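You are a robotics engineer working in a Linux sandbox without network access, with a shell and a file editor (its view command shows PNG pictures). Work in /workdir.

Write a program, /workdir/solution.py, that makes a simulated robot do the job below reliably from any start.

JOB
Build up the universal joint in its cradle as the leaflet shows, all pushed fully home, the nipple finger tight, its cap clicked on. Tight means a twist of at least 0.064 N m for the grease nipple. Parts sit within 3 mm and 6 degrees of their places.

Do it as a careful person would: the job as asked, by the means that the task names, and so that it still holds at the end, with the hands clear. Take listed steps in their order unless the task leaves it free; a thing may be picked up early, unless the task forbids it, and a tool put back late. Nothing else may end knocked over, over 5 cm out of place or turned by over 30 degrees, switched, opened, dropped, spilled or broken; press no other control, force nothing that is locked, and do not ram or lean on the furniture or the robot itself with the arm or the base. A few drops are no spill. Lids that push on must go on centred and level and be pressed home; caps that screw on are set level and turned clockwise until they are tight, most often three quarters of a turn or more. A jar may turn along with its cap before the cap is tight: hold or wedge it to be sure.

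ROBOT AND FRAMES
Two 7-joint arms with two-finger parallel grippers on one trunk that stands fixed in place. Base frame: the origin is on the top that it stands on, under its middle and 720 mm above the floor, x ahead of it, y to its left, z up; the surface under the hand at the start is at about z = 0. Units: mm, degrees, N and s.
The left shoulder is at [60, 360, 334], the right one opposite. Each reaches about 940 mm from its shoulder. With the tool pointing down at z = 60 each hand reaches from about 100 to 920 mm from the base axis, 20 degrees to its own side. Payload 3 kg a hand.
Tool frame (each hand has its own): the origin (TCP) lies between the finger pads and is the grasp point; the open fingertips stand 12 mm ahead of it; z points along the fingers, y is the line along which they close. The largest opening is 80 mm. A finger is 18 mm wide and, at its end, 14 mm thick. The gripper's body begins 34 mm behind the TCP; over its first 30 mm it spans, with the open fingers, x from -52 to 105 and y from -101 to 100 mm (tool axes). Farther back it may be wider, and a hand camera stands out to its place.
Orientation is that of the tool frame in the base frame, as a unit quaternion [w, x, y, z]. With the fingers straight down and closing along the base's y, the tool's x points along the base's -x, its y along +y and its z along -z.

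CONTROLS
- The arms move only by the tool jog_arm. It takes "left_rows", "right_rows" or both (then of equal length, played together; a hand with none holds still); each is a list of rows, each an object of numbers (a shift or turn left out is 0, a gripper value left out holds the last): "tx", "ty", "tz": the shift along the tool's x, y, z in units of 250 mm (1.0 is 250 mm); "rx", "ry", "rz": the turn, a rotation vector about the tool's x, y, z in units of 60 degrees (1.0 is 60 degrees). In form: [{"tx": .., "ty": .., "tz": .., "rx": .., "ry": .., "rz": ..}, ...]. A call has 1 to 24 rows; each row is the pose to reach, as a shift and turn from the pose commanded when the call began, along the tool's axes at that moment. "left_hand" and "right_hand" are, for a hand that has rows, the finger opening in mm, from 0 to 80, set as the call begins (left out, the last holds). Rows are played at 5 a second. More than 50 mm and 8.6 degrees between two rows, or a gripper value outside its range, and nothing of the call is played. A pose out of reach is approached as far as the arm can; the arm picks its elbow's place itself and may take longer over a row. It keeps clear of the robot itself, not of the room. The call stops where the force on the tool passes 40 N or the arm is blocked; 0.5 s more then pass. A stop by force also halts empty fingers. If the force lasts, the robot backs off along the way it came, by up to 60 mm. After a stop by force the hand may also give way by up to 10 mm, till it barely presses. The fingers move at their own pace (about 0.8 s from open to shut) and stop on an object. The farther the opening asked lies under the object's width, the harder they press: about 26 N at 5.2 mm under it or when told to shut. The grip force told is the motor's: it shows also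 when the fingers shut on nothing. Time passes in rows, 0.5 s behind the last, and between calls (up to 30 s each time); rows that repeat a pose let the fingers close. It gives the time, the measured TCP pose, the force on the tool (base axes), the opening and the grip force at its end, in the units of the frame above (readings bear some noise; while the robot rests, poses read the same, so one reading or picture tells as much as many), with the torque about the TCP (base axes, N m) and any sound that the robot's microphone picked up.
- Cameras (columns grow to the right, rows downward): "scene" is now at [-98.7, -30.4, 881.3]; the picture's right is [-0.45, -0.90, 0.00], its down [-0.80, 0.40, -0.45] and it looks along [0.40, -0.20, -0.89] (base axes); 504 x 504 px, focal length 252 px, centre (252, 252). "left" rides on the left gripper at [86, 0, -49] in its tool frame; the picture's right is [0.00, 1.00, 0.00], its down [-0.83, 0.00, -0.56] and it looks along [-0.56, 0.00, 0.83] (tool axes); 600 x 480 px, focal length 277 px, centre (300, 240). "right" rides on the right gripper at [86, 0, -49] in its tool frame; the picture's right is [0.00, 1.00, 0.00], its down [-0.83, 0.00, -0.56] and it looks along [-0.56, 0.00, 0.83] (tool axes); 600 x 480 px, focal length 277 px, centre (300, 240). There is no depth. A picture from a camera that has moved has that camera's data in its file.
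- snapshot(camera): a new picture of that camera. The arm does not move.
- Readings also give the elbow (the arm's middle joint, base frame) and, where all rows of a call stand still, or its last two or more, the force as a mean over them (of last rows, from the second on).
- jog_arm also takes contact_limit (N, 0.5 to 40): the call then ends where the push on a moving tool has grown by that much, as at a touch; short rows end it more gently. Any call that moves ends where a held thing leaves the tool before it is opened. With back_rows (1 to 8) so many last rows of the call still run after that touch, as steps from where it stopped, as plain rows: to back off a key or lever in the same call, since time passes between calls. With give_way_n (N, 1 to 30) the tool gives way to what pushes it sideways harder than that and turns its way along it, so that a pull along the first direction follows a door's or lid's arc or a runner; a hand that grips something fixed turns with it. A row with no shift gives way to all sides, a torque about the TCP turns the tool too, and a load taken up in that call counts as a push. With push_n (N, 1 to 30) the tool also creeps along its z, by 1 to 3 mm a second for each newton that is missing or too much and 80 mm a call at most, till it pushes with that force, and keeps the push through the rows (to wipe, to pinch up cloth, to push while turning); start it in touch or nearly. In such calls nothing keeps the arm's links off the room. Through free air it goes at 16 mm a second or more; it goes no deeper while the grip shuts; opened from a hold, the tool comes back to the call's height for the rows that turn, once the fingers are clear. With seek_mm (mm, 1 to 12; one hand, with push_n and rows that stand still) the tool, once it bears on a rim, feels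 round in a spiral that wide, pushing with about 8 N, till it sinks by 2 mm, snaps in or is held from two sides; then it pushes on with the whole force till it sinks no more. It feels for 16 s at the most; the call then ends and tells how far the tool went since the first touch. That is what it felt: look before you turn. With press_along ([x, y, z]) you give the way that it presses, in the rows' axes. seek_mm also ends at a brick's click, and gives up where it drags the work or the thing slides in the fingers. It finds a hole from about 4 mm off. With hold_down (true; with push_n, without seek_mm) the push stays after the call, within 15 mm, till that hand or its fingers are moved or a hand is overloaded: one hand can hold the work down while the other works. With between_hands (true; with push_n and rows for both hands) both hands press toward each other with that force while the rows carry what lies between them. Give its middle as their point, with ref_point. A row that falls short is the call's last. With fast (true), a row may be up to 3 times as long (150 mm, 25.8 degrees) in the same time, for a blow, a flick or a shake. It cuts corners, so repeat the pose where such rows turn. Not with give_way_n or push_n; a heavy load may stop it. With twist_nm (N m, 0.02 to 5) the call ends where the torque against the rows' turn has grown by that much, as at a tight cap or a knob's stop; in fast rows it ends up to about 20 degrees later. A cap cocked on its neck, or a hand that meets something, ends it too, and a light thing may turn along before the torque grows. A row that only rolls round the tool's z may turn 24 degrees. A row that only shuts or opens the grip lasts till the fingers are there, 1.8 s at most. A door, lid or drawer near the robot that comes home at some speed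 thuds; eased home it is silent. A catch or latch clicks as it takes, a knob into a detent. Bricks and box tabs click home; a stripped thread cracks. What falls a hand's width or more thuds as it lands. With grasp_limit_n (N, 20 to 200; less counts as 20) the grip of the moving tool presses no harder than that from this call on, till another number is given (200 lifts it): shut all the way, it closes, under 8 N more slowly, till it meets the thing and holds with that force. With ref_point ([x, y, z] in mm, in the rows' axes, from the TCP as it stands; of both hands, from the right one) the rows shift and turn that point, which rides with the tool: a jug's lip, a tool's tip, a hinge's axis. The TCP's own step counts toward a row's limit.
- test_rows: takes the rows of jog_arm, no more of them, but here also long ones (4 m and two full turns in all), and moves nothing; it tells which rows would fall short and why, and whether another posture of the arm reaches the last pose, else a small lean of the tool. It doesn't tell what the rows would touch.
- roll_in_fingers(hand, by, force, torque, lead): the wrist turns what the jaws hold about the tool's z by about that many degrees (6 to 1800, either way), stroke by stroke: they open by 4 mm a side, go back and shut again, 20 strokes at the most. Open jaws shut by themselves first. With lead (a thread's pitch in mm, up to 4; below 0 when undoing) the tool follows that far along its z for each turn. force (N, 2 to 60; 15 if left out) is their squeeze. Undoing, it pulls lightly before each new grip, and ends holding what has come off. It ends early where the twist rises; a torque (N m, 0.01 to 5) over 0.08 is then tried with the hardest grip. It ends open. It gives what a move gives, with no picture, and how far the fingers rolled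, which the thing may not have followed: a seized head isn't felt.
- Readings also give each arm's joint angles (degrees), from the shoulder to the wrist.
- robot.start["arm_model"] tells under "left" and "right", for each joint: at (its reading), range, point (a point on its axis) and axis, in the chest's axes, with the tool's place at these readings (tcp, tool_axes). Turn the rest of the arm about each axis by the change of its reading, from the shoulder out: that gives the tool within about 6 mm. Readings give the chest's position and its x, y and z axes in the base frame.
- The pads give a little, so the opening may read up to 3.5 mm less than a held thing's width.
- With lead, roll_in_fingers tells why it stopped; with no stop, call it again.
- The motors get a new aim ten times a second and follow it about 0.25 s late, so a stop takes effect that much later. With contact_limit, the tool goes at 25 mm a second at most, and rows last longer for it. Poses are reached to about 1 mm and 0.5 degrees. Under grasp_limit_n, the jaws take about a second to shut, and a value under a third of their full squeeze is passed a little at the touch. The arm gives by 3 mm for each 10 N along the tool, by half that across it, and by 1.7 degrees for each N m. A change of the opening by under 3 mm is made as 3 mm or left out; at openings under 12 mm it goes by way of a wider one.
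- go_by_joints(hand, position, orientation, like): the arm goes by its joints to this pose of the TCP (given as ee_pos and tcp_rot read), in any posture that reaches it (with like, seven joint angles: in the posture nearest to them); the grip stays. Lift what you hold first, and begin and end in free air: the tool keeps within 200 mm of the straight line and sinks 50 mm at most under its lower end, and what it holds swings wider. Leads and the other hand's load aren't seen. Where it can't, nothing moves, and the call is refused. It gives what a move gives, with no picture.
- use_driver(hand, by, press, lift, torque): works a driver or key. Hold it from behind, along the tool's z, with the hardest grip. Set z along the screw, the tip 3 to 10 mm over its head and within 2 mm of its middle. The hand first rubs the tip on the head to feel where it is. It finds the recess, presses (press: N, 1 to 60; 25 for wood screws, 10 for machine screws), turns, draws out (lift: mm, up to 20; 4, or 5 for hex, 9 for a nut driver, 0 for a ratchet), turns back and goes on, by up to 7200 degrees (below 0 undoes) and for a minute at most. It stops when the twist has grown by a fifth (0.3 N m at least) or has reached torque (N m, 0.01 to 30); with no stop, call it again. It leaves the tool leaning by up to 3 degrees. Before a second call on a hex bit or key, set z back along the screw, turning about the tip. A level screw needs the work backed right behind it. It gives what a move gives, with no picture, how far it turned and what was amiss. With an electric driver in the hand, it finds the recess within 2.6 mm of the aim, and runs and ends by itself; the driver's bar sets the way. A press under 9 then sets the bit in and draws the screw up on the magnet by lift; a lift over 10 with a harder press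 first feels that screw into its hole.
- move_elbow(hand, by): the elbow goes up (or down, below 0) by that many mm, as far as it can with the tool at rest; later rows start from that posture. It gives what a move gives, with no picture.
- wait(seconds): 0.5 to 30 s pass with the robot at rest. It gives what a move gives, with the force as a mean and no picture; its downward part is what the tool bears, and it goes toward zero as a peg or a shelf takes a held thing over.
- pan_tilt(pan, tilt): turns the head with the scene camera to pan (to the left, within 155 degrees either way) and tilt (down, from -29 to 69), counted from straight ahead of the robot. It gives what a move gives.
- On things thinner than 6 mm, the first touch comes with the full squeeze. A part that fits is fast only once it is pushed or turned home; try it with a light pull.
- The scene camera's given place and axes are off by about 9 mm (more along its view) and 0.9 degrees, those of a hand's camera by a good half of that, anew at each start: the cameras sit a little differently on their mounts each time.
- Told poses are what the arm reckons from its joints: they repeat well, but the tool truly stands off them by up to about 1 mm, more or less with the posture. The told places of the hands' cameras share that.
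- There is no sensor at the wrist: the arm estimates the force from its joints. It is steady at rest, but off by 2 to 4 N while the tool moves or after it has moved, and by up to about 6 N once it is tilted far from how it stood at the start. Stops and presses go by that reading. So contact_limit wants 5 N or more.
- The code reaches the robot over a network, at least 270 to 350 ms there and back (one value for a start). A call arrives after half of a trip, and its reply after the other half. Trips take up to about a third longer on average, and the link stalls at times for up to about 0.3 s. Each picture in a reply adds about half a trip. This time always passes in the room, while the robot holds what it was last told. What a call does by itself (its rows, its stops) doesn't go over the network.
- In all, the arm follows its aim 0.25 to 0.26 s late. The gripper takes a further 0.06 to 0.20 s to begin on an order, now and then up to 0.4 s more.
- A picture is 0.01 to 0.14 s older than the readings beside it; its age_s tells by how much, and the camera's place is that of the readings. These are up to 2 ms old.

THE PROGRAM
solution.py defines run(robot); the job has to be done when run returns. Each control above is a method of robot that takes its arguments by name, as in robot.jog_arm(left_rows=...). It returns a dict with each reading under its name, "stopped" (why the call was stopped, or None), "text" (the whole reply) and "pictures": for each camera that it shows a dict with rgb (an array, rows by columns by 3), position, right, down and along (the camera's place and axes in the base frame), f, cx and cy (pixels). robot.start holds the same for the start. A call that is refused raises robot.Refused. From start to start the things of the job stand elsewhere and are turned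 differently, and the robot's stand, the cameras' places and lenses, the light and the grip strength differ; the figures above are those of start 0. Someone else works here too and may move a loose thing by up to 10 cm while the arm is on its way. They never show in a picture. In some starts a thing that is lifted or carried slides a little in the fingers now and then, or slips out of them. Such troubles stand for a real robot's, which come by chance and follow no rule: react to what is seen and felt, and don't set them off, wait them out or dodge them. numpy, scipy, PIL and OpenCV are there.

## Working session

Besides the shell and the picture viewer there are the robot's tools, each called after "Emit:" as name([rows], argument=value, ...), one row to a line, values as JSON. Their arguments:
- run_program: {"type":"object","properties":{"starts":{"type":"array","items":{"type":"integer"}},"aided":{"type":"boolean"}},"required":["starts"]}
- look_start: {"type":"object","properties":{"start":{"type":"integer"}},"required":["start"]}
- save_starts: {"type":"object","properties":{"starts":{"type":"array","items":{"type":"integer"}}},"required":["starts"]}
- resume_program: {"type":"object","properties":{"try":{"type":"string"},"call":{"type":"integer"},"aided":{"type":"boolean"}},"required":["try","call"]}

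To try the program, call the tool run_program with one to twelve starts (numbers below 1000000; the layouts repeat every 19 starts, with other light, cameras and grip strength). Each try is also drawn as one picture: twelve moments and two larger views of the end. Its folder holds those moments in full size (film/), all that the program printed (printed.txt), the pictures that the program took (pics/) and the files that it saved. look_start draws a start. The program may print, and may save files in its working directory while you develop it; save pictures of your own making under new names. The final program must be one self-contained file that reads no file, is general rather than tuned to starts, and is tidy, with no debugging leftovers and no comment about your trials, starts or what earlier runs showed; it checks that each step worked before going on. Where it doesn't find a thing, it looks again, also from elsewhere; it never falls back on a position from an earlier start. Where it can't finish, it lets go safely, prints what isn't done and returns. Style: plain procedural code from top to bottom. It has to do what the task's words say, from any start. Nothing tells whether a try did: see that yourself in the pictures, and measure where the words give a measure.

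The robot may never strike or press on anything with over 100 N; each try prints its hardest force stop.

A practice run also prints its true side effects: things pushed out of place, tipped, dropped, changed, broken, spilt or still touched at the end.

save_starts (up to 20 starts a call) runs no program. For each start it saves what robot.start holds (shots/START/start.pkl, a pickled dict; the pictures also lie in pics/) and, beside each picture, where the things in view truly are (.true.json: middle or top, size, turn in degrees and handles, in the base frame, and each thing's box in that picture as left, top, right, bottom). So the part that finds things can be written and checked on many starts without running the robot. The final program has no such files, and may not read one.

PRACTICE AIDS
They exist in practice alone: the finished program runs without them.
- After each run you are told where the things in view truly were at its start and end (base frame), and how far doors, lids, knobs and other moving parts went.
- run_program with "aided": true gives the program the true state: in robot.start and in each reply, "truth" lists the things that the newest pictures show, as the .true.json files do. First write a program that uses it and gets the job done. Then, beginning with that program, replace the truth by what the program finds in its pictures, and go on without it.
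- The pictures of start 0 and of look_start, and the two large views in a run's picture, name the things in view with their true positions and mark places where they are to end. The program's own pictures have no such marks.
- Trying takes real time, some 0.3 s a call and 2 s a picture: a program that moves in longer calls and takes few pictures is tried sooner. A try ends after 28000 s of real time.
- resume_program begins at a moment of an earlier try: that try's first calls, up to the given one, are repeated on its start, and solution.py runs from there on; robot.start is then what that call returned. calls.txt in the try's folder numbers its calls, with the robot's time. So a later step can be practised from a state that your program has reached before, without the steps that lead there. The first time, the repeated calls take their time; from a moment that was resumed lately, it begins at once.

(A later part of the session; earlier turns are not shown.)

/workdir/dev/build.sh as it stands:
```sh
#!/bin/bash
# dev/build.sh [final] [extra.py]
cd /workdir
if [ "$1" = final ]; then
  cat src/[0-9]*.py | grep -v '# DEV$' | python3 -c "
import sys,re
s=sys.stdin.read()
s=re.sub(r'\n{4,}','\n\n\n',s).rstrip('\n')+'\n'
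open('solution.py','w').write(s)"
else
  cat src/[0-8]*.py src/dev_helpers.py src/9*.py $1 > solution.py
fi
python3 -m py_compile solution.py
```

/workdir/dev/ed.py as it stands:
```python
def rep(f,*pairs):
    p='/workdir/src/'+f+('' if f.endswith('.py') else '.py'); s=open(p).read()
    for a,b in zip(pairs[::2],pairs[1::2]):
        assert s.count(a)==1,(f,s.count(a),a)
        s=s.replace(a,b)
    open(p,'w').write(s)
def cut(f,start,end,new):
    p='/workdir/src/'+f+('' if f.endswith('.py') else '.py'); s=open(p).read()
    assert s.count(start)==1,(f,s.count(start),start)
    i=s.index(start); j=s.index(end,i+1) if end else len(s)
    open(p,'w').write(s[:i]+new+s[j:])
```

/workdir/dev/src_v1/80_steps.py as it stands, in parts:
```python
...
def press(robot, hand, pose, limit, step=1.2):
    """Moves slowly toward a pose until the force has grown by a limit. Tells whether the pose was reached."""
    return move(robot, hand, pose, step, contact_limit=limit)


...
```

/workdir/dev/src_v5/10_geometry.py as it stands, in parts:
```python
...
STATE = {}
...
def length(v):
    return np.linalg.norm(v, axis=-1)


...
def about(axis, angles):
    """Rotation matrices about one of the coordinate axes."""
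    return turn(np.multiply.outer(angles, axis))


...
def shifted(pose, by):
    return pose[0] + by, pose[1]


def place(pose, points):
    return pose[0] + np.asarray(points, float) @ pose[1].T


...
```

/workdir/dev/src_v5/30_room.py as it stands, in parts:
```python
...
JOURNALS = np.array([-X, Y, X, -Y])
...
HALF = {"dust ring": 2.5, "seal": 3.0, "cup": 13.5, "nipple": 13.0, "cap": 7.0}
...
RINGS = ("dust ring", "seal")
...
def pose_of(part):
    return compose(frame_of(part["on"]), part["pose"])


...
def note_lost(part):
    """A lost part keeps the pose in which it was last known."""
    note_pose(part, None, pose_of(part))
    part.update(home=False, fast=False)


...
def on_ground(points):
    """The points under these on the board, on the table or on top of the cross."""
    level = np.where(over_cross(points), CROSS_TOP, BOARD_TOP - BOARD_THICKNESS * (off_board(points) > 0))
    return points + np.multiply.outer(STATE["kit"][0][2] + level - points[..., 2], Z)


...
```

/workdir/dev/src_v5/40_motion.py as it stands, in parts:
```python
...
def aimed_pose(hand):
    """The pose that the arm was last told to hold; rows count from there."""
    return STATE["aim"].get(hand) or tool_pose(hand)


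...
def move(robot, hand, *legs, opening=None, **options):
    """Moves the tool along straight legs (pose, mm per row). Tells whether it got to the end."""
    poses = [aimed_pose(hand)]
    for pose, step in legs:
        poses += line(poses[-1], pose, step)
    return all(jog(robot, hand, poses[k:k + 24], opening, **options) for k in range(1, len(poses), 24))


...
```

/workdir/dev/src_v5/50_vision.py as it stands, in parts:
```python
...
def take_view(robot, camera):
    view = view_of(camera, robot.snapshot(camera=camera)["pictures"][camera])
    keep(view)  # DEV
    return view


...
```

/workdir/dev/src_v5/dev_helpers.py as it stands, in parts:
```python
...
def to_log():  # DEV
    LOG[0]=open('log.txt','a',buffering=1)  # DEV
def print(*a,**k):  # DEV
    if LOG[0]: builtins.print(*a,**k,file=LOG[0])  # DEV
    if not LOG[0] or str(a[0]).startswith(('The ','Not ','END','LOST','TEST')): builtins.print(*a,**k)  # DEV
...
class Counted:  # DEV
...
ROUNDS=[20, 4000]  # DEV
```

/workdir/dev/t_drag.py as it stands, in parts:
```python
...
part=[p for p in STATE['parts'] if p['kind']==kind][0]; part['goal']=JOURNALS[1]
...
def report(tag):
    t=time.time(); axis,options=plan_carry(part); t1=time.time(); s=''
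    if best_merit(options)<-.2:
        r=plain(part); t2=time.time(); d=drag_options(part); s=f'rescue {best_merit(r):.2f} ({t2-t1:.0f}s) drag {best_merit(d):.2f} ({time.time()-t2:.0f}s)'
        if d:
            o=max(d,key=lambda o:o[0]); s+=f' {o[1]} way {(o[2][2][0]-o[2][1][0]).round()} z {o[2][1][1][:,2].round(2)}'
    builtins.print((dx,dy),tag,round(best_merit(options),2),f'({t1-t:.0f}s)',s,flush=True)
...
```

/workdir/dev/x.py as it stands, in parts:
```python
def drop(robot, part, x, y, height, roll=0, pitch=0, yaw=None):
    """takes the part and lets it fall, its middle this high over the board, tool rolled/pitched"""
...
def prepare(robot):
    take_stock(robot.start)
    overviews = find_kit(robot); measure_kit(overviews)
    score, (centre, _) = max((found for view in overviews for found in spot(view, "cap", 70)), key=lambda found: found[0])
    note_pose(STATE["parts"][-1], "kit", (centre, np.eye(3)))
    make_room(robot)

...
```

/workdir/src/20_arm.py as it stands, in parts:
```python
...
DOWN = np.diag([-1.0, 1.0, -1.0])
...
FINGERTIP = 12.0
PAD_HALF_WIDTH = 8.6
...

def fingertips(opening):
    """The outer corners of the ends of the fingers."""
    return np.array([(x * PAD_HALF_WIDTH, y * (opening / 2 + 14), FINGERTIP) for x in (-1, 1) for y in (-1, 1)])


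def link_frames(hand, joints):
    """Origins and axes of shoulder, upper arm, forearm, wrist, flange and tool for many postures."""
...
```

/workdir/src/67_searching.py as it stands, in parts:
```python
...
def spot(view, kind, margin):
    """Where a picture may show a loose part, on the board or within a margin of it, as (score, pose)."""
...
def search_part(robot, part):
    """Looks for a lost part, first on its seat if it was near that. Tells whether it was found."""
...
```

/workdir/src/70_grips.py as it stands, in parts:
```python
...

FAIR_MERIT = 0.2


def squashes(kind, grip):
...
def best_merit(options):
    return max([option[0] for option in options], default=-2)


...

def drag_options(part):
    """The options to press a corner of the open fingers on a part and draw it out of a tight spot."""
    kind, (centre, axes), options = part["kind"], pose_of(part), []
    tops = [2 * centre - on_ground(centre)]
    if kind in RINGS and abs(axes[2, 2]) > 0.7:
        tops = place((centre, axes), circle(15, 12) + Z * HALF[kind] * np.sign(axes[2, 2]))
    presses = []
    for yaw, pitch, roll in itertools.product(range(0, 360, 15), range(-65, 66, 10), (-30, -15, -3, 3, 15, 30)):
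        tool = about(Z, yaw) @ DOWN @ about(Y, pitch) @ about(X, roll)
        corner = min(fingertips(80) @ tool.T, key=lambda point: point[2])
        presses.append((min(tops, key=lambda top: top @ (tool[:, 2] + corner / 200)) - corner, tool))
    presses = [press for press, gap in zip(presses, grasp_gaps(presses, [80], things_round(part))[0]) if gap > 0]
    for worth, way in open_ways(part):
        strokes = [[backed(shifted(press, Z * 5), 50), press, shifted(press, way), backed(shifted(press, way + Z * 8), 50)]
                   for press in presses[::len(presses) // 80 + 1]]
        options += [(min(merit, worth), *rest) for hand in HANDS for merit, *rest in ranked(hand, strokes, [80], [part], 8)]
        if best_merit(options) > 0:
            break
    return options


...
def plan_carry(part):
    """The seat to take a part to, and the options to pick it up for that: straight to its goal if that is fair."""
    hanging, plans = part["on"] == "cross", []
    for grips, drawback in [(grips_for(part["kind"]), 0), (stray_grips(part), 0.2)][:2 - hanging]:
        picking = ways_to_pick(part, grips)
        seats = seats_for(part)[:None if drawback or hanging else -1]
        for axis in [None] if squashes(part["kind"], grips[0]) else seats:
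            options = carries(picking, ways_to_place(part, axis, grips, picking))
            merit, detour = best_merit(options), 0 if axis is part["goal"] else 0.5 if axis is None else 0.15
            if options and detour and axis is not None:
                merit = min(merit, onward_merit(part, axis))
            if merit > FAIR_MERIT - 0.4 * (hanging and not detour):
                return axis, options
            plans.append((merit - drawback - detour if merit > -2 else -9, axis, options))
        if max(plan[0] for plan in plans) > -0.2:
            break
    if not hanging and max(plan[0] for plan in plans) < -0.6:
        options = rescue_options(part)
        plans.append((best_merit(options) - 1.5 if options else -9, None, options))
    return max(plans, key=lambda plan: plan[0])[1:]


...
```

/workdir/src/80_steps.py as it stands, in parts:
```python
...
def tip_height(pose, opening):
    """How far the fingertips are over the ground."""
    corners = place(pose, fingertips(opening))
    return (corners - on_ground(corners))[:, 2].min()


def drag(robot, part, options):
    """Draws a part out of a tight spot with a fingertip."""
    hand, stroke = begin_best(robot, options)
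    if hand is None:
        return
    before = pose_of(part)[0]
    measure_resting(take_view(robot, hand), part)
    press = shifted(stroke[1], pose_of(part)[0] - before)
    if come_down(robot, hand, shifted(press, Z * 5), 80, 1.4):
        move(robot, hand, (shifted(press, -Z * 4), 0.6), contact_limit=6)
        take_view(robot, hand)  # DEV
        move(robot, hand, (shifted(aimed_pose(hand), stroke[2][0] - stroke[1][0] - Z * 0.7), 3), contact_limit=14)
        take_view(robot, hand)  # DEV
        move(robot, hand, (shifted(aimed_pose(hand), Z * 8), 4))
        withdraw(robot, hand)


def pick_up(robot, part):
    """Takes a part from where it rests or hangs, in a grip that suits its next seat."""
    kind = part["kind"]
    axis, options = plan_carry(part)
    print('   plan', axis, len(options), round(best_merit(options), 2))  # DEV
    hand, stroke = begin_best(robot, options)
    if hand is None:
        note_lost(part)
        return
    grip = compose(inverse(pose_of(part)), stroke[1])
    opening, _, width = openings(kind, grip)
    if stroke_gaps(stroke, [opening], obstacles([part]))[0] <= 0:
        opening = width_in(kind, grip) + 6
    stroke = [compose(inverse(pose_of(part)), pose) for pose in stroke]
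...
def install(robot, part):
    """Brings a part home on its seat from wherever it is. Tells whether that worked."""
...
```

```bash
cd /workdir; cat dev/lg.sh; grep -n "TEST" runs/036_start20/log.txt | cut -c1-80; awk '/TEST dropped seal/{f=1} f' runs/036_start20/log.txt | cut -c1-210 | head -60
```

```text
#!/bin/bash
# lg.sh RUNDIR from to
f=/workdir/runs/$1/log.txt; [ -f $f ] || f=/workdir/runs/$1/printed.txt
sed -n "$2,$3p" $f | grep -v '^   goq . [0-9.]* .*[0-9]  $' | sed -e 's/J \[[^]]*\]//' -e 's/stopped in row/ROW/' -e 's/(left hand)//; s/(right hand)//; s/the force on the tool changed.*/FORCE/; s/  */ /g; s/, / /g' | cut -c1-${4:-190}
36:TEST dropped dust ring [ 401. -209.   46.] [([429.0, -88.0, 33.0], -91.0, 90)
47:TEST drag dust ring [ 99. 148. -61.] [-1.    0.02  0.  ] -2 [ 0.28  0.48 -0.8
58:TEST drag dust ring [ 99. 148. -61.] [ 1.   -0.02  0.  ] -2 [ 0.48  0.28 -0.8
73:TEST drag dust ring [ 99. 148. -61.] [-1.    0.02  0.  ] -2 [-0.   -0.56 -0.8
133:TEST dropped seal [ 401. -263.   46.] [([460.0, -8.0, 18.0], -88.0, 0)]
183:TEST drag seal [130. 228. -76.] [-0.  0.  1.] 0.94 [ 0.05 -0.09 -0.99] [([-0
203:TEST drag seal [129. 230. -76.] [-0.  0.  1.] 0.94 [-0.05 -0.09 -0.99] [([-1
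222:TEST drag seal [128. 228. -76.] [-0.  0.  1.] 0.93 [ 0.05 -0.09 -0.99] [([-1
TEST dropped seal [ 401. -263.   46.] [([460.0, -8.0, 18.0], -88.0, 0)]
   begin left merit 0.93 at [ 268.8 -267.8  306.2] z [ 0.48  0.28 -0.83] x [0.72 0.41 0.56]
   goq l 296.1 [268.7, -268.1, 306.5] e [-0.1, -0.3, 0.3, 0.1] F [-2.6, 1.3, -0.8] op 59.8 0.0 J [72, 29, 10, 83, -36, 84, -59] 1  
   kit [ 330.84 -235.63   94.67] [-0.02  0.06 -0.09] [0.82]
   begin left merit 0.93 at [461.7 -86.  127.4] z [ 0.28  0.48 -0.83] x [0.41 0.72 0.56]
   goq l 304.6 [461.8, -85.7, 127.6] e [0.1, 0.3, 0.2, 0.2] F [-2.4, 0.1, -0.6] op 59.8 0.1 J [55, 33, 1, 103, -34, 65, -44] 2  
   jog l 306.7 [461.8, -85.8, 127.6] e [0.1, 0.2, 0.2, 0.2] F [-2.4, 0.0, -0.8] op 79.9 0.0 J [55, 33, 1, 103, -34, 65, -44]   
   jog l 309.5 [429.3, 15.5, 127.3] e [-0.7, 0.1, -0.1, 0.2] F [-1.6, 1.5, -1.9] op 79.9 0.1 J [52, 19, 0, 126, -39, 56, -40]   
   jog l 312.4 [333.3, -29.5, 127.6] e [-0.3, -0.0, 0.2, 0.2] F [-1.4, 1.4, -0.9] op 79.9 0.1 J [58, 18, 6, 128, -34, 60, -32]   
   examined [431.  -7.  26.] [34, 35, 36] None [('rubber seal', [460.0, -8.0, 18.0], -88.0, 0)]
   loose seal 0.44 [0.44, 0.37, 0.36] [445.2  -7.4  40.3] [-0.97  0.    0.25] [0.81 0.36 0.57] [0.09 0.3  0.66]
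   begin left merit 0.95 at [393.8 -64.7 217.2] z [ 0.28  0.48 -0.83] x [0.41 0.72 0.56]
   goq l 326.0 [393.9, -64.1, 217.9] e [0.1, 0.6, 0.7, 0.3] F [-2.7, 2.2, -1.6] op 79.9 0.1 J [62, 16, -1, 114, -30, 71, -44] 2  
   jog l 327.9 [394.2, -64.9, 217.4] e [0.4, -0.2, 0.2, 0.2] F [-2.4, 2.2, -1.4] op 79.9 0.1 J [62, 17, -1, 114, -30, 71, -44]   
   spotted v37 [(1.53, [459.0, -8.0, 19.0]), (1.51, [459.0, -8.0, 19.0]), (1.5, [459.0, -8.0, 19.0]), (1.49, [459.0, -8.0, 27.0])]
   begin left merit 0.92 at [ 293.1 -199.   217.4] z [ 0.48 -0.28 -0.83] x [ 0.72 -0.41  0.56]
   goq l 336.1 [292.9, -199.1, 217.4] e [-0.2, -0.1, 0.0, 0.4] F [-2.3, 1.2, 1.0] op 79.9 0.1 J [69, 12, -2, 127, -59, 23, -91] 3  
   jog l 337.9 [293.2, -199.1, 217.4] e [0.1, -0.1, 0.0, 0.3] F [-2.3, 1.2, 1.2] op 79.9 0.1 J [69, 12, -2, 127, -59, 23, -91]   
   spotted v38 [(1.56, [461.0, -8.0, 19.0]), (1.4, [455.0, -20.0, 33.0]), (1.24, [459.0, -8.0, 19.0]), (0.29, [273.0, -436.0, 32.0])]
   begin left merit 0.94 at [290.5 -97.3 217.3] z [ 0.48  0.28 -0.83] x [0.72 0.41 0.56]
   goq l 345.9 [290.4, -96.5, 217.4] e [-0.1, 0.8, 0.1, 0.3] F [-2.8, 0.9, -0.9] op 79.9 0.1 J [65, 8, 8, 128, -40, 60, -51] 0  
   jog l 347.8 [290.5, -96.8, 217.5] e [0.0, 0.5, 0.2, 0.2] F [-2.8, 0.8, -0.9] op 79.9 0.1 J [65, 8, 8, 128, -40, 60, -51]   
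   spotted v39 [(1.57, [461.0, -8.0, 19.0]), (1.56, [461.0, -8.0, 19.0]), (1.45, [459.0, -8.0, 19.0]), (1.43, [459.0, -8.0, 19.0])]
   begin right merit 0.96 at [ 408.8 -374.3  220.6] z [-0.48 -0.28 -0.83] x [-0.72 -0.41  0.56]
   goq l 356.9 [502.7, 152.3, 325.4] e [-0.3, -1.1, -0.7, 0.2] F [-1.4, -0.6, 0.0] op 79.9 0.0 J [28, -6, 4, 126, -20, 68, -30] 0  
   goq l 359.2 [503.0, 438.2, 432.4] e [-0.1, 0.2, -0.2, 0.3] F [-1.2, -0.1, -0.1] op 79.9 0.1 J [-9, -20, -1, 125, 0, 75, -10] 0  
   goq r 360.9 [421.2, -327.7, 442.3] e [1.1, 0.3, -0.7, 0.3] F [1.1, 1.4, 1.5] op 80.1 0.0 J [18, -25, -8, 126, -8, 96, -8] 0  
   goq r 362.7 [409.4, -374.0, 220.2] e [0.6, 0.3, -0.4, 0.3] F [0.7, 1.2, 1.5] op 80.1 0.0 J [16, -6, -11, 141, -15, 76, -17] 4  
   jog r 365.3 [409.3, -374.0, 220.2] e [0.5, 0.3, -0.4, 0.3] F [0.2, 1.7, 1.9] op 80.1 0.0 J [16, -6, -11, 142, -15, 76, -17]   
   spotted v40 [(0.24, [366.0, -462.0, 33.0]), (0.22, [367.0, -462.0, 33.0]), (0.21, [363.0, -458.0, 32.0]), (0.2, [362.0, -458.0, 32.0])]
   begin left merit 0.92 at [468.  -70.4 120.4] z [ 0.48  0.28 -0.83] x [0.72 0.41 0.56]
   goq r 372.9 [419.3, -326.2, 444.6] e [-0.5, 0.5, 0.7, 0.2] F [-0.5, 1.3, 0.6] op 80.1 0.1 J [16, -26, -6, 126, -8, 96, -8] 0  
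   goq r 374.5 [288.0, -299.3, 645.9] e [-0.2, -0.3, -0.0, 0.5] F [1.3, 1.0, -0.9] op 80.1 0.1 J [16, -45, 0, 110, 0, 115, 0] 0  
   goq l 379.0 [587.8, 215.5, 333.7] e [0.4, -0.1, -0.5, 0.3] F [-0.9, 2.5, -1.1] op 79.9 0.1 J [69, 1, -47, 118, -24, 64, -36] 17  
   goq l 380.5 [569.1, 67.0, 259.3] e [0.2, -0.1, -0.3, 0.1] F [-2.2, 2.6, -1.0] op 79.9 0.0 J [68, 14, -31, 118, -38, 55, -46] 2  
   goq l 382.4 [467.7, -70.9, 120.2] e [-0.3, -0.5, -0.2, 0.4] F [-1.7, 1.1, -0.8] op 79.9 0.0 J [53, 26, 0, 117, -52, 45, -56] 0  
   jog l 384.3 [467.9, -70.5, 120.5] e [-0.1, -0.1, 0.1, 0.2] F [-1.6, 1.1, -1.0] op 79.9 0.1 J [53, 26, 0, 117, -52, 45, -56]   
   jog l 387.2 [447.4, 34.2, 120.0] e [0.1, 0.3, -0.4, 0.2] F [-1.8, 1.1, -1.1] op 79.9 0.1 J [50, 15, -4, 136, -61, 37, -51]   
   jog l 390.0 [346.5, -0.1, 120.2] e [-0.2, 0.3, -0.2, 0.2] F [-2.4, 2.6, -0.6] op 79.9 0.1 J [56, 11, 3, 141, -56, 43, -44]   
   examined [461.  -8.  19.] [41, 42, 43] None [('rubber seal', [460.0, -8.0, 18.0], -88.0, 0)]
   loose seal 0.76 [0.76, 0.76, 0.72] [460.4  -7.9  18.7] [0. 0. 1.] [0.75 0.68 0.63] [0.83 0.82 0.91]
   begin left merit 0.93 at [432.5 -70.7  37.2] z [ 0.05 -0.09 -0.99] x [-0.86  0.5  -0.09]
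   goq l 405.9 [366.2, -36.6, 117.9] e [0.2, 0.4, -0.4, 0.5] F [-1.0, 0.0, -1.2] op 79.9 0.0 J [54, 15, 0, 135, -24, 35, -16] 2  
   goq l 407.7 [430.1, -66.0, 91.9] e [0.0, 0.3, -0.0, 0.1] F [-2.6, 0.0, 1.6] op 79.9 0.1 J [49, 24, 0, 128, 3, 22, 16] 0  
   resting v44 seal [460.17  -8.5   18.71] [-0.22 -0.58  0.04] [ 0.01 -0.    1.  ]      support 0.60 contrast 0.74
   jog l 412.5 [432.7, -71.4, 42.2] e [0.4, -0.1, -0.0, 0.1] F [-2.1, 0.9, 1.7] op 79.9 0.0 J [49, 32, 0, 125, 3, 18, 16]   
   jog l 416.2 [432.6, -71.1, 36.8] e [0.3, 0.2, 3.6, 0.2] F [-2.0, 1.2, 3.2] op 79.6 0.1 J [49, 32, 0, 125, 3, 17, 16]   stopped in row 14 (left hand): the force on the tool changed by as muc
   jog l 421.0 [432.5, -116.1, 35.9] e [-0.1, 0.0, -0.2, 0.2] F [-0.8, 0.8, 0.1] op 79.9 0.0 J [52, 36, 0, 118, 2, 21, 20]   
   jog l 423.0 [432.4, -116.2, 43.9] e [-0.2, -0.1, -0.2, 0.2] F [-0.9, 0.8, 0.4] op 79.9 0.1 J [52, 35, 0, 118, 2, 21, 20]   
   jog l 424.9 [429.7, -110.6, 103.2] e [0.2, 0.3, -0.6, 0.1] F [-2.9, 0.5, 1.0] op 79.9 0.1 J [52, 26, 0, 121, 2, 27, 20]   
TEST drag seal [130. 228. -76.] [-0.  0.  1.] 0.94 [ 0.05 -0.09 -0.99] [([-0.0, -0.0, -1.0], 0)]
   begin left merit 0.94 at [ 367.6 -177.5  306.2] z [-0.28 -0.48 -0.83] x [-0.41 -0.72  0.56]
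   goq l 428.8 [367.7, -177.1, 306.2] e [0.1, 0.4, -0.0, 0.3] F [1.1, -1.3, 2.8] op 79.9 0.1 J [60, 9, -6, 116, 44, 49, 86] 0  
   kit [ 330.63 -237.05   94.71] [-0.02  0.06 -0.09] [0.8]
   begin left merit 0.92 at [487.8 -95.5 127.4] z [ 0.28  0.48 -0.83] x [0.41 0.72 0.56]
   goq l 439.8 [410.6, -142.0, 197.8] e [0.4, 0.1, -0.5, 0.3] F [-0.6, -0.4, 0.2] op 79.9 0.1 J [60, 23, -6, 107, 8, 57, 19] 1  
   goq l 442.4 [487.4, -95.1, 127.4] e [-0.4, 0.4, -0.0, 0.0] F [-1.7, 1.8, -2.1] op 79.9 0.1 J [61, 37, -8, 98, -29, 64, -48] 1  
   jog l 444.4 [487.3, -95.0, 127.3] e [-0.5, 0.5, -0.1, 0.3] F [-1.7, 1.8, -2.1] op 79.9 0.0 J [61, 37, -8, 98, -29, 64, -48]   
   jog l 447.2 [467.0, 8.7, 127.0] e [0.0, 0.0, -0.4, 0.3] F [-1.4, 2.1, -0.3] op 79.9 0.1 J [59, 23, -10, 120, -35, 54, -45]   
   jog l 450.0 [366.0, -25.4, 127.3] e [-0.4, 0.4, -0.1, 0.3] F [-2.1, 1.7, -1.0] op 79.9 0.1 J [64, 19, -4, 126, -33, 58, -36]   
```

```bash
cd /workdir; python3 dev/show.py 036:20 2 600 45 46 full; grep -n "resting v\|stopped in" runs/036_start19/log.txt | cut -c1-160 | head -30
```

```text
30:   resting v9 dust ring [379.99 -36.72  33.55] [ 0.35  0.63 -0.03] [ 1.   -0.01 -0.01]      support 0.96 contrast 0.97
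52:   resting v14 dust ring [358.83 -41.37  22.64] [-0.12  0.1  -0.09] [-0.31  0.    0.95]      support 0.77 contrast 0.97
54:   jog r 112.3 [409.0, -79.2, 46.9] e [0.1, 0.5, 4.1, 0.5] F [-1.4, -0.7, 1.0] op 79.9 0.0 J [41, 26, -1, 128, -5, 51, -1]   stopped in row 15 (right hand): 
71:   resting v21 dust ring [355.34 -42.56  21.38] [ 0.25  0.62 -0.11] [-0.28 -0.    0.96]      support 0.76 contrast 0.93
73:   jog r 164.3 [323.4, -60.7, 55.5] e [0.1, 0.3, 5.3, 0.2] F [-0.8, 0.5, 2.1] op 79.9 0.0 J [33, 16, 14, 145, -1, 34, -57]   stopped in row 11 (right hand): 
91:   resting v28 dust ring [353.78 -41.21  18.16] [ 0.95  0.09 -0.1 ] [ 0.01 -0.01  1.  ]      support 0.66 contrast 0.87
93:   jog r 223.9 [376.7, -98.1, 36.1] e [-0.1, 0.0, 2.9, 0.3] F [0.7, -0.3, 1.4] op 79.9 0.1 J [29, 22, 0, 144, -105, 3, -76]   stopped in row 15 (right hand):
115:   resting v35 dust ring [352.36 -18.47  18.12] [-0.48  0.42 -0.15] [-0.  0.  1.]      support 0.73 contrast 0.96
117:   jog r 279.9 [354.5, -18.9, 29.8] e [0.4, 0.0, 2.7, 0.3] F [1.0, -0.1, -0.9] op 47.9 0.0 J [31, 32, 8, 125, 35, 57, 24]   stopped in row 12 (right hand): 
155:   resting v41 seal [380.07  43.9   33.17] [ 0.2   0.77 -0.01] [ 1.   -0.   -0.02]      support 0.93 contrast 0.80
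180:   resting v46 seal [399.42  43.18  33.26] [-0.49 -0.17 -0.03] [-0.99  0.14 -0.  ]      support 0.53 contrast 0.91
199:   resting v53 seal [400.66  46.98  33.29] [-0.34  0.49 -0.01] [ 0.99 -0.12 -0.02]      support 0.97 contrast 0.95
218:   resting v60 seal [399.79  45.62  33.22] [-1.11 -0.46 -0.09] [ 1.   -0.04  0.  ]      support 0.71 contrast 0.93
240:   resting v67 seal [401.38  47.05  33.42] [0.81 0.96 0.03] [-0.99  0.1   0.01]      support 0.94 contrast 0.91
253:   jog l 587.1 [258.1, -122.1, 100.6] e [-0.3, 7.8, -0.3, 1.0] F [-0.7, 1.8, 1.1] op 5.6 36.9 J [72, 19, -4, 133, 3, 28, -113]   stopped in row 16 (left han
```

View /workdir/m1.png

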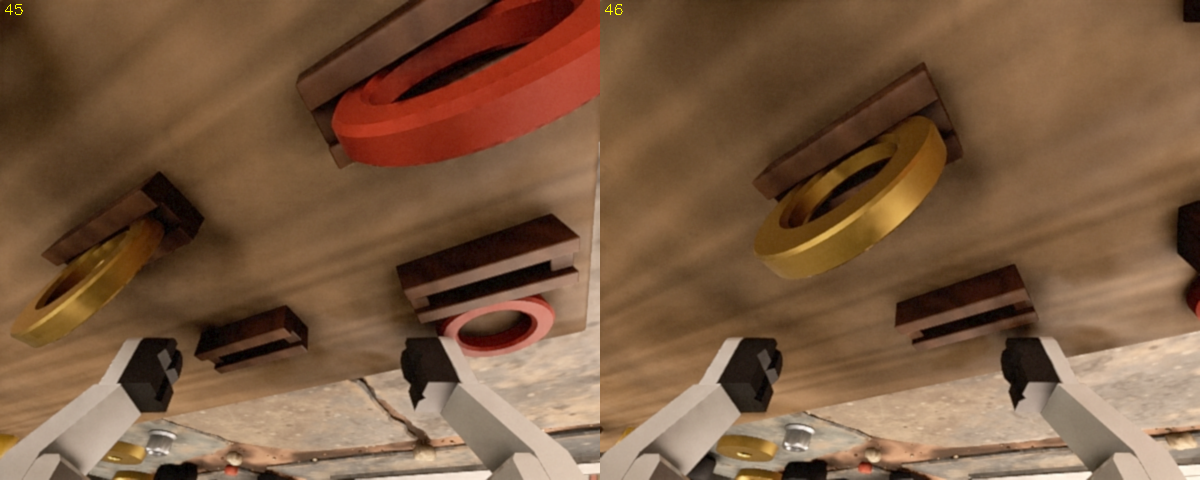

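```bash
cd /workdir; python3 - <<'EOF'
exec(open('/workdir/dev/ed.py').read())
cut('70_grips','def drag_options(part):','    presses = [press for press','''def drag_options(part):
    """The options to set one fingertip on a part, or in the hole of a ring, and draw it out of a tight spot."""
    kind, (centre, axes), options = part["kind"], pose_of(part), []
    top, play = 2 * centre - on_ground(centre), 0
    if kind in RINGS and abs(axes[2, 2]) > 0.7:
        top, play = centre + Z * HALF[kind], 7
    presses = []
    for yaw, pitch, roll in itertools.product(range(0, 360, 15), range(-65, 66, 10), (-30, -15, -3, 3, 15, 30)):
        tool = about(Z, yaw) @ DOWN @ about(Y, pitch) @ about(X, roll)
        edge = tool @ fingertips(80)[(fingertips(80) @ tool[2]).argmin()] * [1, 1, 1]
        presses.append((top - tool[:, 2] * [play, play, 0] - edge, tool))
''')
rep('70_grips','''        edge = tool @ fingertips(80)[(fingertips(80) @ tool[2]).argmin()] * [1, 1, 1]
''','''        edge = tool @ (np.sign(-tool[2]) * (PAD_HALF_WIDTH, 46, FINGERTIP))
''')
rep('80_steps','''        move(robot, hand, (shifted(press, -Z * 4), 0.6), contact_limit=6)
        take_view(robot, hand)  # DEV
        move(robot, hand, (shifted(aimed_pose(hand), stroke[2][0] - stroke[1][0] - Z * 0.7), 3), contact_limit=14)
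        take_view(robot, hand)  # DEV
''','''        move(robot, hand, (shifted(press, -Z * 12), 0.8), contact_limit=6)
        take_view(robot, hand)  # DEV
        drawn = shifted(aimed_pose(hand), stroke[2][0] - stroke[1][0])
        move(robot, hand, (drawn, 3), push_n=5, press_along=(-press[1][2]).tolist())
        take_view(robot, hand)  # DEV
        STATE["aim"][hand] = None
''')
rep('20_arm','''def fingertips(opening):
    """The outer corners of the ends of the fingers."""
    return np.array([(x * PAD_HALF_WIDTH, y * (opening / 2 + 14), FINGERTIP) for x in (-1, 1) for y in (-1, 1)])


''','')
rep('80_steps','''    corners = place(pose, fingertips(opening))
''','''    corners = place(pose, [(x * PAD_HALF_WIDTH, y * (opening / 2 + 14), FINGERTIP) for x in (-1, 1) for y in (-1, 1)])
''')
EOF
dev/build.sh
(timeout 400 python3 dev/t_drag.py 0 0 > /tmp/a.txt 2>&1 &); timeout 400 python3 dev/t_drag.py 50 -50 > /tmp/b.txt 2>&1; sleep 20; cat /tmp/a.txt /tmp/b.txt | grep drag
```

```text
(0.0, 0.0) (54, 0) -2 (0s) rescue -0.09 (1s) drag 0.61 (2s) right way [ 0. 45.  0.] z [-0.68 -0.26 -0.68]
(0.0, 0.0) (54, 90) -2 (0s) rescue -2.00 (1s) drag 0.50 (2s) right way [45.  0.  0.] z [-0.46 -0.54 -0.71]
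(0.0, 0.0) (54, 120) -2 (0s) rescue 0.27 (0s) drag 0.40 (2s) right way [-39.  22.   0.] z [ 0.31 -0.64 -0.71]
(0.0, 0.0) (54, 150) -0.37 (1s) rescue 0.20 (1s) drag 0.37 (2s) left way [-22.  39.   0.] z [ 0.21 -0.57 -0.79]
(0.0, 0.0) (54, 180) -2 (0s) rescue -0.95 (1s) drag 0.19 (2s) left way [ 0. 45.  0.] z [ 0.31 -0.64 -0.71]
(0.0, 0.0) (54, 210) -2 (0s) rescue -2.00 (1s) drag -2.00 (3s)
(0.0, 0.0) (54, 240) -2 (0s) rescue -2.00 (1s) drag -2.00 (3s)
(0.0, 0.0) (54, 270) -2 (0s) rescue -2.00 (1s) drag 0.33 (1s) right way [45.  0.  0.] z [-0.46  0.54 -0.71]
(0.0, 0.0) (-60, -40) -2 (0s) rescue -2.00 (1s) drag -0.37 (6s) left way [-39.  22.   0.] z [ 0.57 -0.25 -0.78]
(0.0, 0.0) (-60, -60) -2 (0s) rescue -2.00 (2s) drag -0.23 (8s) left way [-39.  22.   0.] z [-0.25  0.57 -0.78]
(0.0, 0.0) (-80, -40) -2 (0s) rescue -2.00 (2s) drag -0.11 (5s) left way [-22.  39.   0.] z [ 0.35 -0.42 -0.84]
(0.0, 0.0) (-80, -60) -2 (0s) rescue -2.00 (2s) drag -0.58 (7s) left way [-22.  39.   0.] z [-0.2   0.51 -0.84]
(0.0, 0.0) (-100, -80) -2 (0s) rescue -2.00 (2s) drag -0.25 (4s) left way [ 39. -22.   0.] z [-0.26 -0.05 -0.96]
(0.0, 0.0) (-100, -160) -2 (0s) rescue -2.00 (2s) drag -2.00 (2s) left way [ 0. 45.  0.] z [-0.26 -0.34 -0.91]
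(50.0, -50.0) (54, 0) -2 (0s) rescue -0.09 (1s) drag 0.61 (2s) right way [ 0. 45.  0.] z [-0.68 -0.26 -0.68]
(50.0, -50.0) (54, 90) -2 (0s) rescue -2.00 (1s) drag 0.49 (2s) right way [45.  0.  0.] z [-0.46 -0.54 -0.71]
(50.0, -50.0) (54, 120) -2 (0s) rescue 0.13 (1s) drag 0.53 (2s) left way [-22.  39.   0.] z [ 0.68 -0.18 -0.71]
(50.0, -50.0) (54, 180) -2 (0s) rescue -0.39 (1s) drag 0.39 (2s) left way [ 0. 45.  0.] z [ 0.67 -0.3  -0.68]
(50.0, -50.0) (54, 210) -2 (0s) rescue -2.00 (1s) drag -0.29 (3s) left way [-22.  39.   0.] z [ 0.81 -0.17 -0.55]
(50.0, -50.0) (54, 240) -2 (0s) rescue -0.94 (1s) drag -0.46 (3s) right way [  0. -45.   0.] z [ 0.33  0.47 -0.82]
(50.0, -50.0) (54, 270) -2 (0s) rescue -2.00 (1s) drag 0.46 (1s) right way [45.  0.  0.] z [-0.31  0.64 -0.71]
(50.0, -50.0) (-60, -40) -2 (0s) rescue -1.00 (1s) drag -0.02 (7s) left way [ 0. 45.  0.] z [ 0.74 -0.38 -0.55]
(50.0, -50.0) (-60, -60) -2 (0s) rescue -0.12 (2s) drag -0.02 (7s) left way [  0. -45.   0.] z [ 0.35 -0.1  -0.93]
(50.0, -50.0) (-80, -40) -2 (0s) rescue -2.00 (2s) drag 0.04 (2s) left way [  0. -45.   0.] z [ 0.35 -0.42 -0.84]
(50.0, -50.0) (-80, -60) -2 (0s) rescue 0.03 (2s) drag 0.14 (3s) left way [-22. -39.   0.] z [ 0.18 -0.2  -0.96]
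(50.0, -50.0) (-140, -100) -0.57 (0s) rescue -0.29 (2s) drag -2.00 (0s)
```

```bash
cd /workdir; python3 - <<'EOF'
exec(open('/workdir/dev/ed.py').read())
rep('70_grips','''    """The seat to take a part to, and the options to pick it up for that: straight to its goal if that is fair."""''',
'''    """The best plan for a part: its merit, the seat to take it to, and the options to pick it up for that."""''',
'''                return axis, options
''','''                return merit, axis, options
''','''    if not hanging and max(plan[0] for plan in plans) < -0.6:''','''    if not hanging and max(plan[0] for plan in plans) < POOR_MERIT:''',
'''    return max(plans, key=lambda plan: plan[0])[1:]''','''    return max(plans, key=lambda plan: plan[0])''',
'''FAIR_MERIT = 0.2
''','''FAIR_MERIT = 0.2
POOR_MERIT = -0.6
''')
rep('80_steps','''    axis, options = plan_carry(part)
    print('   plan', axis, len(options), round(best_merit(options), 2))  # DEV
''','''    merit, axis, options = plan_carry(part)
    print('   plan', axis, len(options), round(merit, 2), round(best_merit(options), 2))  # DEV
    drags = drag_options(part) if merit < POOR_MERIT and part["on"] == "kit" else []
    if drags and best_merit(drags) - 0.7 > merit:
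        print('   drag', round(best_merit(drags), 2))  # DEV
        drag(robot, part, drags)
        note_lost(part)
        return
''')
EOF
grep -ln "plan_carry(part)" dev/*.py; sed -i 's/axis,options=plan_carry(part)/_,axis,options=plan_carry(part)/' dev/t_drag.py dev/t_poke.py dev/t_map.py; grep -n "plan_carry" dev/*.py | cut -c1-150
cat dev/x_drop.py > dev/x.py; cat >> dev/x.py <<'EOF'

plain_ways = open_ways
def truth_of(robot, part, at):
    return [(np.subtract(t['centre'], STATE["kit"][0]).round().tolist(), t.get('tilt')) for t in robot.snapshot(camera='scene').get('truth') or [] if part["kind"].split()[-1] in t['name'] and length(t['centre'] - at) < 70 and t['centre'][2] < 30]
def run(robot):
    global open_ways
    robot = Counted(robot); to_log(); ROUNDS[:] = [12, 2500]
    prepare(robot)
    for k, goal, (x, y), (u, v) in ((0, 1, (85, 50), (46, 0)), (4, 1, (-40, 95), (0, 46))):
        part = STATE["parts"][k]; part["goal"] = JOURNALS[goal]
        drop(robot, part, x, y, 108, 90, 0)
        for n in range(3):
            if not search_part(robot, part): print('TEST not found'); break
            a = pose_of(part); way = (place(STATE["kit"], (u, v, 0)) - a[0]) * [1, 1, 0]
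            if length(way) < 14: break
            open_ways = lambda part: [(1, way * min(1, 80 / length(way)))]
            options = drag_options(part); open_ways = plain_ways
            drag(robot, part, options); note_lost(part)
            print('TEST drag', part["kind"], (a[0] - STATE["kit"][0]).round(), a[1][:, 2].round(2), 'by', way.round(), round(best_merit(options), 2), (STATE["tried"][-1][1][:, 2]).round(2), truth_of(robot, part, a[0] + way / 2))
        print('TEST', install(robot, part), part["on"], STATE["readings"]["t"])
    print('END', STATE["readings"]["t"])
EOF
dev/build.sh dev/x.py && echo ok
```

```text
dev/t_cover.py
dev/t_drag.py
dev/t_poke.py
dev/t_cap2.py:10:    t=time.time(); ax,opts=plan_carry(cap)
dev/t_cover.py:28:    STATE["tried"]=[]; RES[0]=None; axis,options=plan_carry(part)
dev/t_drag.py:11:    t=time.time(); _,axis,options=plan_carry(part); t1=time.time(); s=''
dev/t_poke.py:30:        t=time.time(); _,axis,options=plan_carry(part); t1=time.time()
dev/t_poke.py:33:    note_pose(part,'kit',resting_poses(kind,on_ground(place(STATE['kit'],[x,y,0])),[0],90)[0]); t=time.time(); _,axis,options=plan_ca
ok
```

Emit:
run_program(starts=[19,20], aided=true)

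```text
start 19: the program ran to its end; ended at 644 s after 301 calls; force stops 1, the hardest at 40 N; side effects: none; picture: runs/037_start19/film.png
truly, at the start (base frame, mm): dust ring middle [205.0, -37.0, 33.0], turned -90.0 degrees; rubber seal middle [205.0, 43.0, 33.0], turned -90.0 degrees; needle cup middle [215.0, -335.0, 34.0], turned -90.0 degrees; rubber seal middle [263.0, 43.0, 33.0], turned -90.0 degrees; needle cup middle [215.0, -415.0, 34.0], turned -90.0 degrees; dust ring middle [321.0, -37.0, 33.0], turned -90.0 degrees; rubber seal middle [321.0, 43.0, 33.0], turned -90.0 degrees; needle cup middle [300.0, -335.0, 34.0], turned -90.0 degrees; dust ring middle [379.0, -37.0, 33.0], turned -90.0 degrees; needle cup middle [300.0, -415.0, 34.0], turned -90.0 degrees; grease nipple middle [385.0, -336.0, 33.0], turned -90.0 degrees; dust cap middle [422.0, -434.0, 22.0], turned 57.0 degrees; leaflet middle [773.0, 29.0, 133.0], turned -94.0 degrees; lorry joint cross middle [280.0, -186.0, 94.0], turned -90.0 degrees; pebble middle [605.0, 34.0, 4.0], turned -71.0 degrees; pebble middle [600.0, -27.0, 5.0], turned 53.0 degrees
truly, at the end (base frame, mm): dust ring middle [205.0, -38.0, 33.0], turned -90.0 degrees; rubber seal middle [205.0, 42.0, 33.0], turned -90.0 degrees; needle cup middle [215.0, -335.0, 34.0], turned -90.0 degrees; dust ring middle [263.0, -38.0, 33.0], turned -90.0 degrees; rubber seal middle [263.0, 42.0, 33.0], turned -90.0 degrees; needle cup middle [215.0, -415.0, 34.0], turned -90.0 degrees; dust ring middle [319.0, -38.0, 33.0], turned -90.0 degrees; rubber seal middle [321.0, 42.0, 33.0], turned -90.0 degrees; needle cup middle [300.0, -335.0, 34.0], turned -90.0 degrees; dust ring middle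 [279.0, -153.0, 94.0], turned 0.0 degrees; rubber seal middle [279.0, -148.0, 94.0], turned 180.0 degrees; needle cup middle [300.0, -415.0, 34.0], turned -90.0 degrees; grease nipple middle [385.0, -336.0, 33.0], turned -90.0 degrees; dust cap middle [422.0, -434.0, 22.0], turned 57.0 degrees; lorry joint cross middle [279.0, -187.0, 94.0], turned -90.0 degrees; joint board middle [300.0, -186.0, 50.0], turned -90.0 degrees
TEST dropped dust ring [ 366. -136.  124.] [([366.0, -139.0, 18.0], 116.0, 180)]
TEST drag dust ring [ 86.  46. -76.] [0. 0. 1.] by [-40. -46.   0.] 0.5 [-0.79 -0.26 -0.55] [([58.0, 6.0, -77.0], 180)]
TEST True cross 289.1
TEST dropped seal [241. -90. 124.] [([374.0, 43.0, 37.0], -91.0, 110)]
TEST drag seal [ 95. 230. -58.] [ 0.94 -0.01  0.33] by [ -95. -184.    0.] 0.94 [-0.26  0.08 -0.96] []
TEST drag seal [ 99. 229. -61.] [ 1. -0.  0.] by [ -99. -183.    0.] 0.95 [ 0.07 -0.07 -0.99] []
TEST drag seal [100. 228. -61.] [-1.    0.02  0.  ] by [-100. -182.    0.] 0.94 [ 0.05 -0.09 -0.99] []
TEST True cross 643.1
END 643.1

start 20: the program ran to its end; ended at 641 s after 290 calls; force stops 7, the hardest at 56 N; side effects: none; picture: runs/037_start20/film.png
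truly, at the start (base frame, mm): dust ring middle [255.0, -87.0, 33.0], turned -90.0 degrees; rubber seal middle [255.0, -7.0, 33.0], turned -90.0 degrees; needle cup middle [265.0, -385.0, 34.0], turned -90.0 degrees; dust ring middle [313.0, -87.0, 33.0], turned -90.0 degrees; rubber seal middle [313.0, -7.0, 33.0], turned -90.0 degrees; needle cup middle [265.0, -465.0, 34.0], turned -90.0 degrees; dust ring middle [371.0, -87.0, 33.0], turned -90.0 degrees; rubber seal middle [371.0, -7.0, 33.0], turned -90.0 degrees; needle cup middle [350.0, -385.0, 34.0], turned -90.0 degrees; dust ring middle [429.0, -87.0, 33.0], turned -90.0 degrees; rubber seal middle [429.0, -7.0, 33.0], turned -90.0 degrees; needle cup middle [350.0, -465.0, 34.0], turned -90.0 degrees; grease nipple middle [435.0, -386.0, 33.0], turned -90.0 degrees; dust cap middle [462.0, -355.0, 22.0], turned -31.0 degrees; lorry joint cross middle [330.0, -236.0, 94.0], turned -90.0 degrees; leaflet middle [815.0, 11.0, 133.0], turned -90.0 degrees
truly, at the end (base frame, mm): dust ring middle [237.0, -99.0, 33.0], turned -89.0 degrees; rubber seal middle [237.0, -18.0, 33.0], turned -89.0 degrees; needle cup middle [249.0, -395.0, 34.0], turned -89.0 degrees; dust ring middle [279.0, -109.0, 24.0], turned -59.0 degrees; rubber seal middle [297.0, -19.0, 32.0], turned -91.0 degrees; needle cup middle [249.0, -475.0, 34.0], turned -90.0 degrees; dust ring middle [354.0, -99.0, 33.0], turned -89.0 degrees; rubber seal middle [353.0, -19.0, 33.0], turned -89.0 degrees; needle cup middle [334.0, -395.0, 34.0], turned -89.0 degrees; dust ring middle [313.0, -213.0, 94.0], turned 0.0 degrees; rubber seal middle [313.0, -208.0, 94.0], turned 0.0 degrees; needle cup middle [334.0, -475.0, 34.0], turned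 -89.0 degrees; grease nipple middle [419.0, -396.0, 33.0], turned -90.0 degrees; dust cap middle [446.0, -365.0, 22.0], turned -31.0 degrees; lorry joint cross middle [313.0, -247.0, 94.0], turned -90.0 degrees; joint board middle [333.0, -246.0, 50.0], turned -90.0 degrees
TEST dropped dust ring [ 415. -186.  123.] [([414.0, -184.0, 18.0], 123.0, 180)]
TEST drag dust ring [ 84.  52. -76.] [ 0. -0.  1.] by [-38. -52.   0.] 0.43 [-0.7  -0.45 -0.55] [([56.0, 8.0, -76.0], 180)]
TEST drag dust ring [ 58.  10. -76.] [ 0. -0.  1.] by [-12. -10.   0.] 0.58 [-0.81 -0.17 -0.55] [([59.0, 2.0, -77.0], 180)]
TEST True cross 348.6
TEST dropped seal [ 275. -152.  124.] [([413.0, -19.0, 33.0], -91.0, 90)]
TEST drag seal [ 98. 227. -61.] [-1.  0.  0.] by [ -98. -181.    0.] 0.94 [-0.02  0.1  -0.99] []
TEST drag seal [ 98. 229. -61.] [-1.  0.  0.] by [ -98. -183.    0.] 0.94 [-0.07 -0.07 -0.99] []
TEST drag seal [ 97. 228. -61.] [-1.    0.02  0.  ] by [ -98. -182.    0.] 0.94 [-0.03 -0.1  -0.99] []
TEST True cross 640.4
END 640.4
```

```bash
cd /workdir; cat dev/cmp.sh; grep -n "TEST\|^STEP\|LOST\|has slipped\|drag \|plan \|passe\|40 N" runs/037_start20/log.txt | cut -c1-200
```

```text
#!/bin/bash
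# compact story: cmp.sh RUN from to
/workdir/dev/lg.sh $1 $2 $3 400 | python3 -c "
import sys,re
L=[l.strip() for l in sys.stdin]
for i,l in enumerate(L):
    if l.startswith('STEP'): print('S',re.sub(r'\[.*\] ','',l[5:]).split(' calls')[0],end=' | ' if ' None ' in l[-25:] else '\n')
    elif l.startswith(('TEST','The','LOST','plan','taken','pushed','Not','END')): print('  ',l[:110])
    elif l.startswith('loose'): print('  ',l[6:110])
    elif l.startswith('begin') and any(x.startswith(('resting','held')) or x.startswith('jog') and 'op 79' not in x and 'op 80' not in x for x in L[i+1:i+2]): print('  ',l[6:100])
    elif l.startswith(('resting','held','seated')): print('     ',l[:120])
    elif 'FORCE' in l or 'stopped' in l: print('      ',l[:130])
"
26:   plan [0. 1. 0.] 30 1.14 1.14
36:   goq l 63.8 [373.9, -166.2, 55.6] e [-1.7, 26.5, -28.2, 21.7] F [0.0, -2.2, -0.1] op 4.6 20.7 J [29, 50, 24, 94, 22, 63, -36] 10 {'stopped (left hand)': 'the force on the tool passed its limit at
37:   goq l 65.2 [372.8, -178.0, 65.8] e [-58.7, 22.8, -97.5, 41.7] F [-0.4, -2.1, 1.4] op 4.6 20.9 J [27, 52, 27, 91, 26, 67, -35] 20 {'stopped (left hand)': 'the force on the tool passed its limit a
42:TEST dropped dust ring [ 415. -186.  123.] [([414.0, -184.0, 18.0], 123.0, 180)]
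45:   goq l 80.9 [311.1, -224.9, 165.9] e [42.7, 43.3, -140.4, 43.9] F [-4.4, -1.3, 0.5] op 59.8 0.1 J [53, 44, 19, 77, -12, 87, -49] 23 {'stopped (left hand)': 'the force on the tool passed its limit
58:   goq l 115.4 [364.6, -151.9, 103.4] e [-46.0, 34.5, 8.6, 57.4] F [0.8, 0.1, -0.8] op 79.9 0.0 J [59, 37, -1, 97, 4, 68, -8] 30 {'stopped (left hand)': 'the force on the tool passed its limit at 4
59:   goq l 116.8 [363.8, -148.3, 98.3] e [-99.8, 56.1, 24.6, 85.7] F [-0.8, 4.0, 2.6] op 79.9 0.1 J [58, 38, 0, 96, 7, 69, -6] 44 {'stopped (left hand)': 'the force on the tool passed its limit at 43
60:   goq l 118.2 [362.3, -145.3, 94.7] e [-101.3, 59.1, 21.0, 80.9] F [-0.2, 3.2, 2.9] op 79.9 0.0 J [56, 39, 0, 96, 10, 71, -5] 43 {'stopped (left hand)': 'the force on the tool passed its limit at 
63:   goq l 120.8 [362.8, -148.6, 136.3] e [-29.2, 37.2, 60.1, 33.8] F [0.7, -1.8, -0.4] op 79.9 0.0 J [44, 38, 12, 93, 10, 77, 4] 26 {'stopped (left hand)': 'the force on the tool passed its limit at
72:TEST drag dust ring [ 84.  52. -76.] [ 0. -0.  1.] by [-38. -52.   0.] 0.43 [-0.7  -0.45 -0.55] [([56.0, 8.0, -76.0], 180)]
116:TEST drag dust ring [ 58.  10. -76.] [ 0. -0.  1.] by [-12. -10.   0.] 0.58 [-0.81 -0.17 -0.55] [([59.0, 2.0, -77.0], 180)]
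127:STEP dust ring [0. 1. 0.] [0. 1. 0.] kit 279.8 calls 137
128:   plan [0. 1. 0.] 35 0.56 0.56
136:STEP dust ring [0. 1. 0.] [0. 1. 0.] left 307.9 calls 144
152:STEP dust ring [0. 1. 0.] [0. 1. 0.] cross 330.3 calls 155
164:TEST True cross 348.6
165:   plan [0. 1. 0.] 24 1.25 1.25
174:TEST dropped seal [ 275. -152.  124.] [([413.0, -19.0, 33.0], -91.0, 90)]
194:TEST drag seal [ 98. 227. -61.] [-1.  0.  0.] by [ -98. -181.    0.] 0.94 [-0.02  0.1  -0.99] []
214:TEST drag seal [ 98. 229. -61.] [-1.  0.  0.] by [ -98. -183.    0.] 0.94 [-0.07 -0.07 -0.99] []
241:TEST drag seal [ 97. 228. -61.] [-1.    0.02  0.  ] by [ -98. -182.    0.] 0.94 [-0.03 -0.1  -0.99] []
242:STEP seal [0. 1. 0.] [0. 1. 0.] None 560.1 calls 253
253:STEP seal [0. 1. 0.] [0. 1. 0.] kit 580.0 calls 265
254:   plan [0. 1. 0.] 24 1.24 1.24
261:STEP seal [0. 1. 0.] [0. 1. 0.] left 602.9 calls 271
277:STEP seal [0. 1. 0.] [0. 1. 0.] cross 624.2 calls 282
288:TEST True cross 640.4
```

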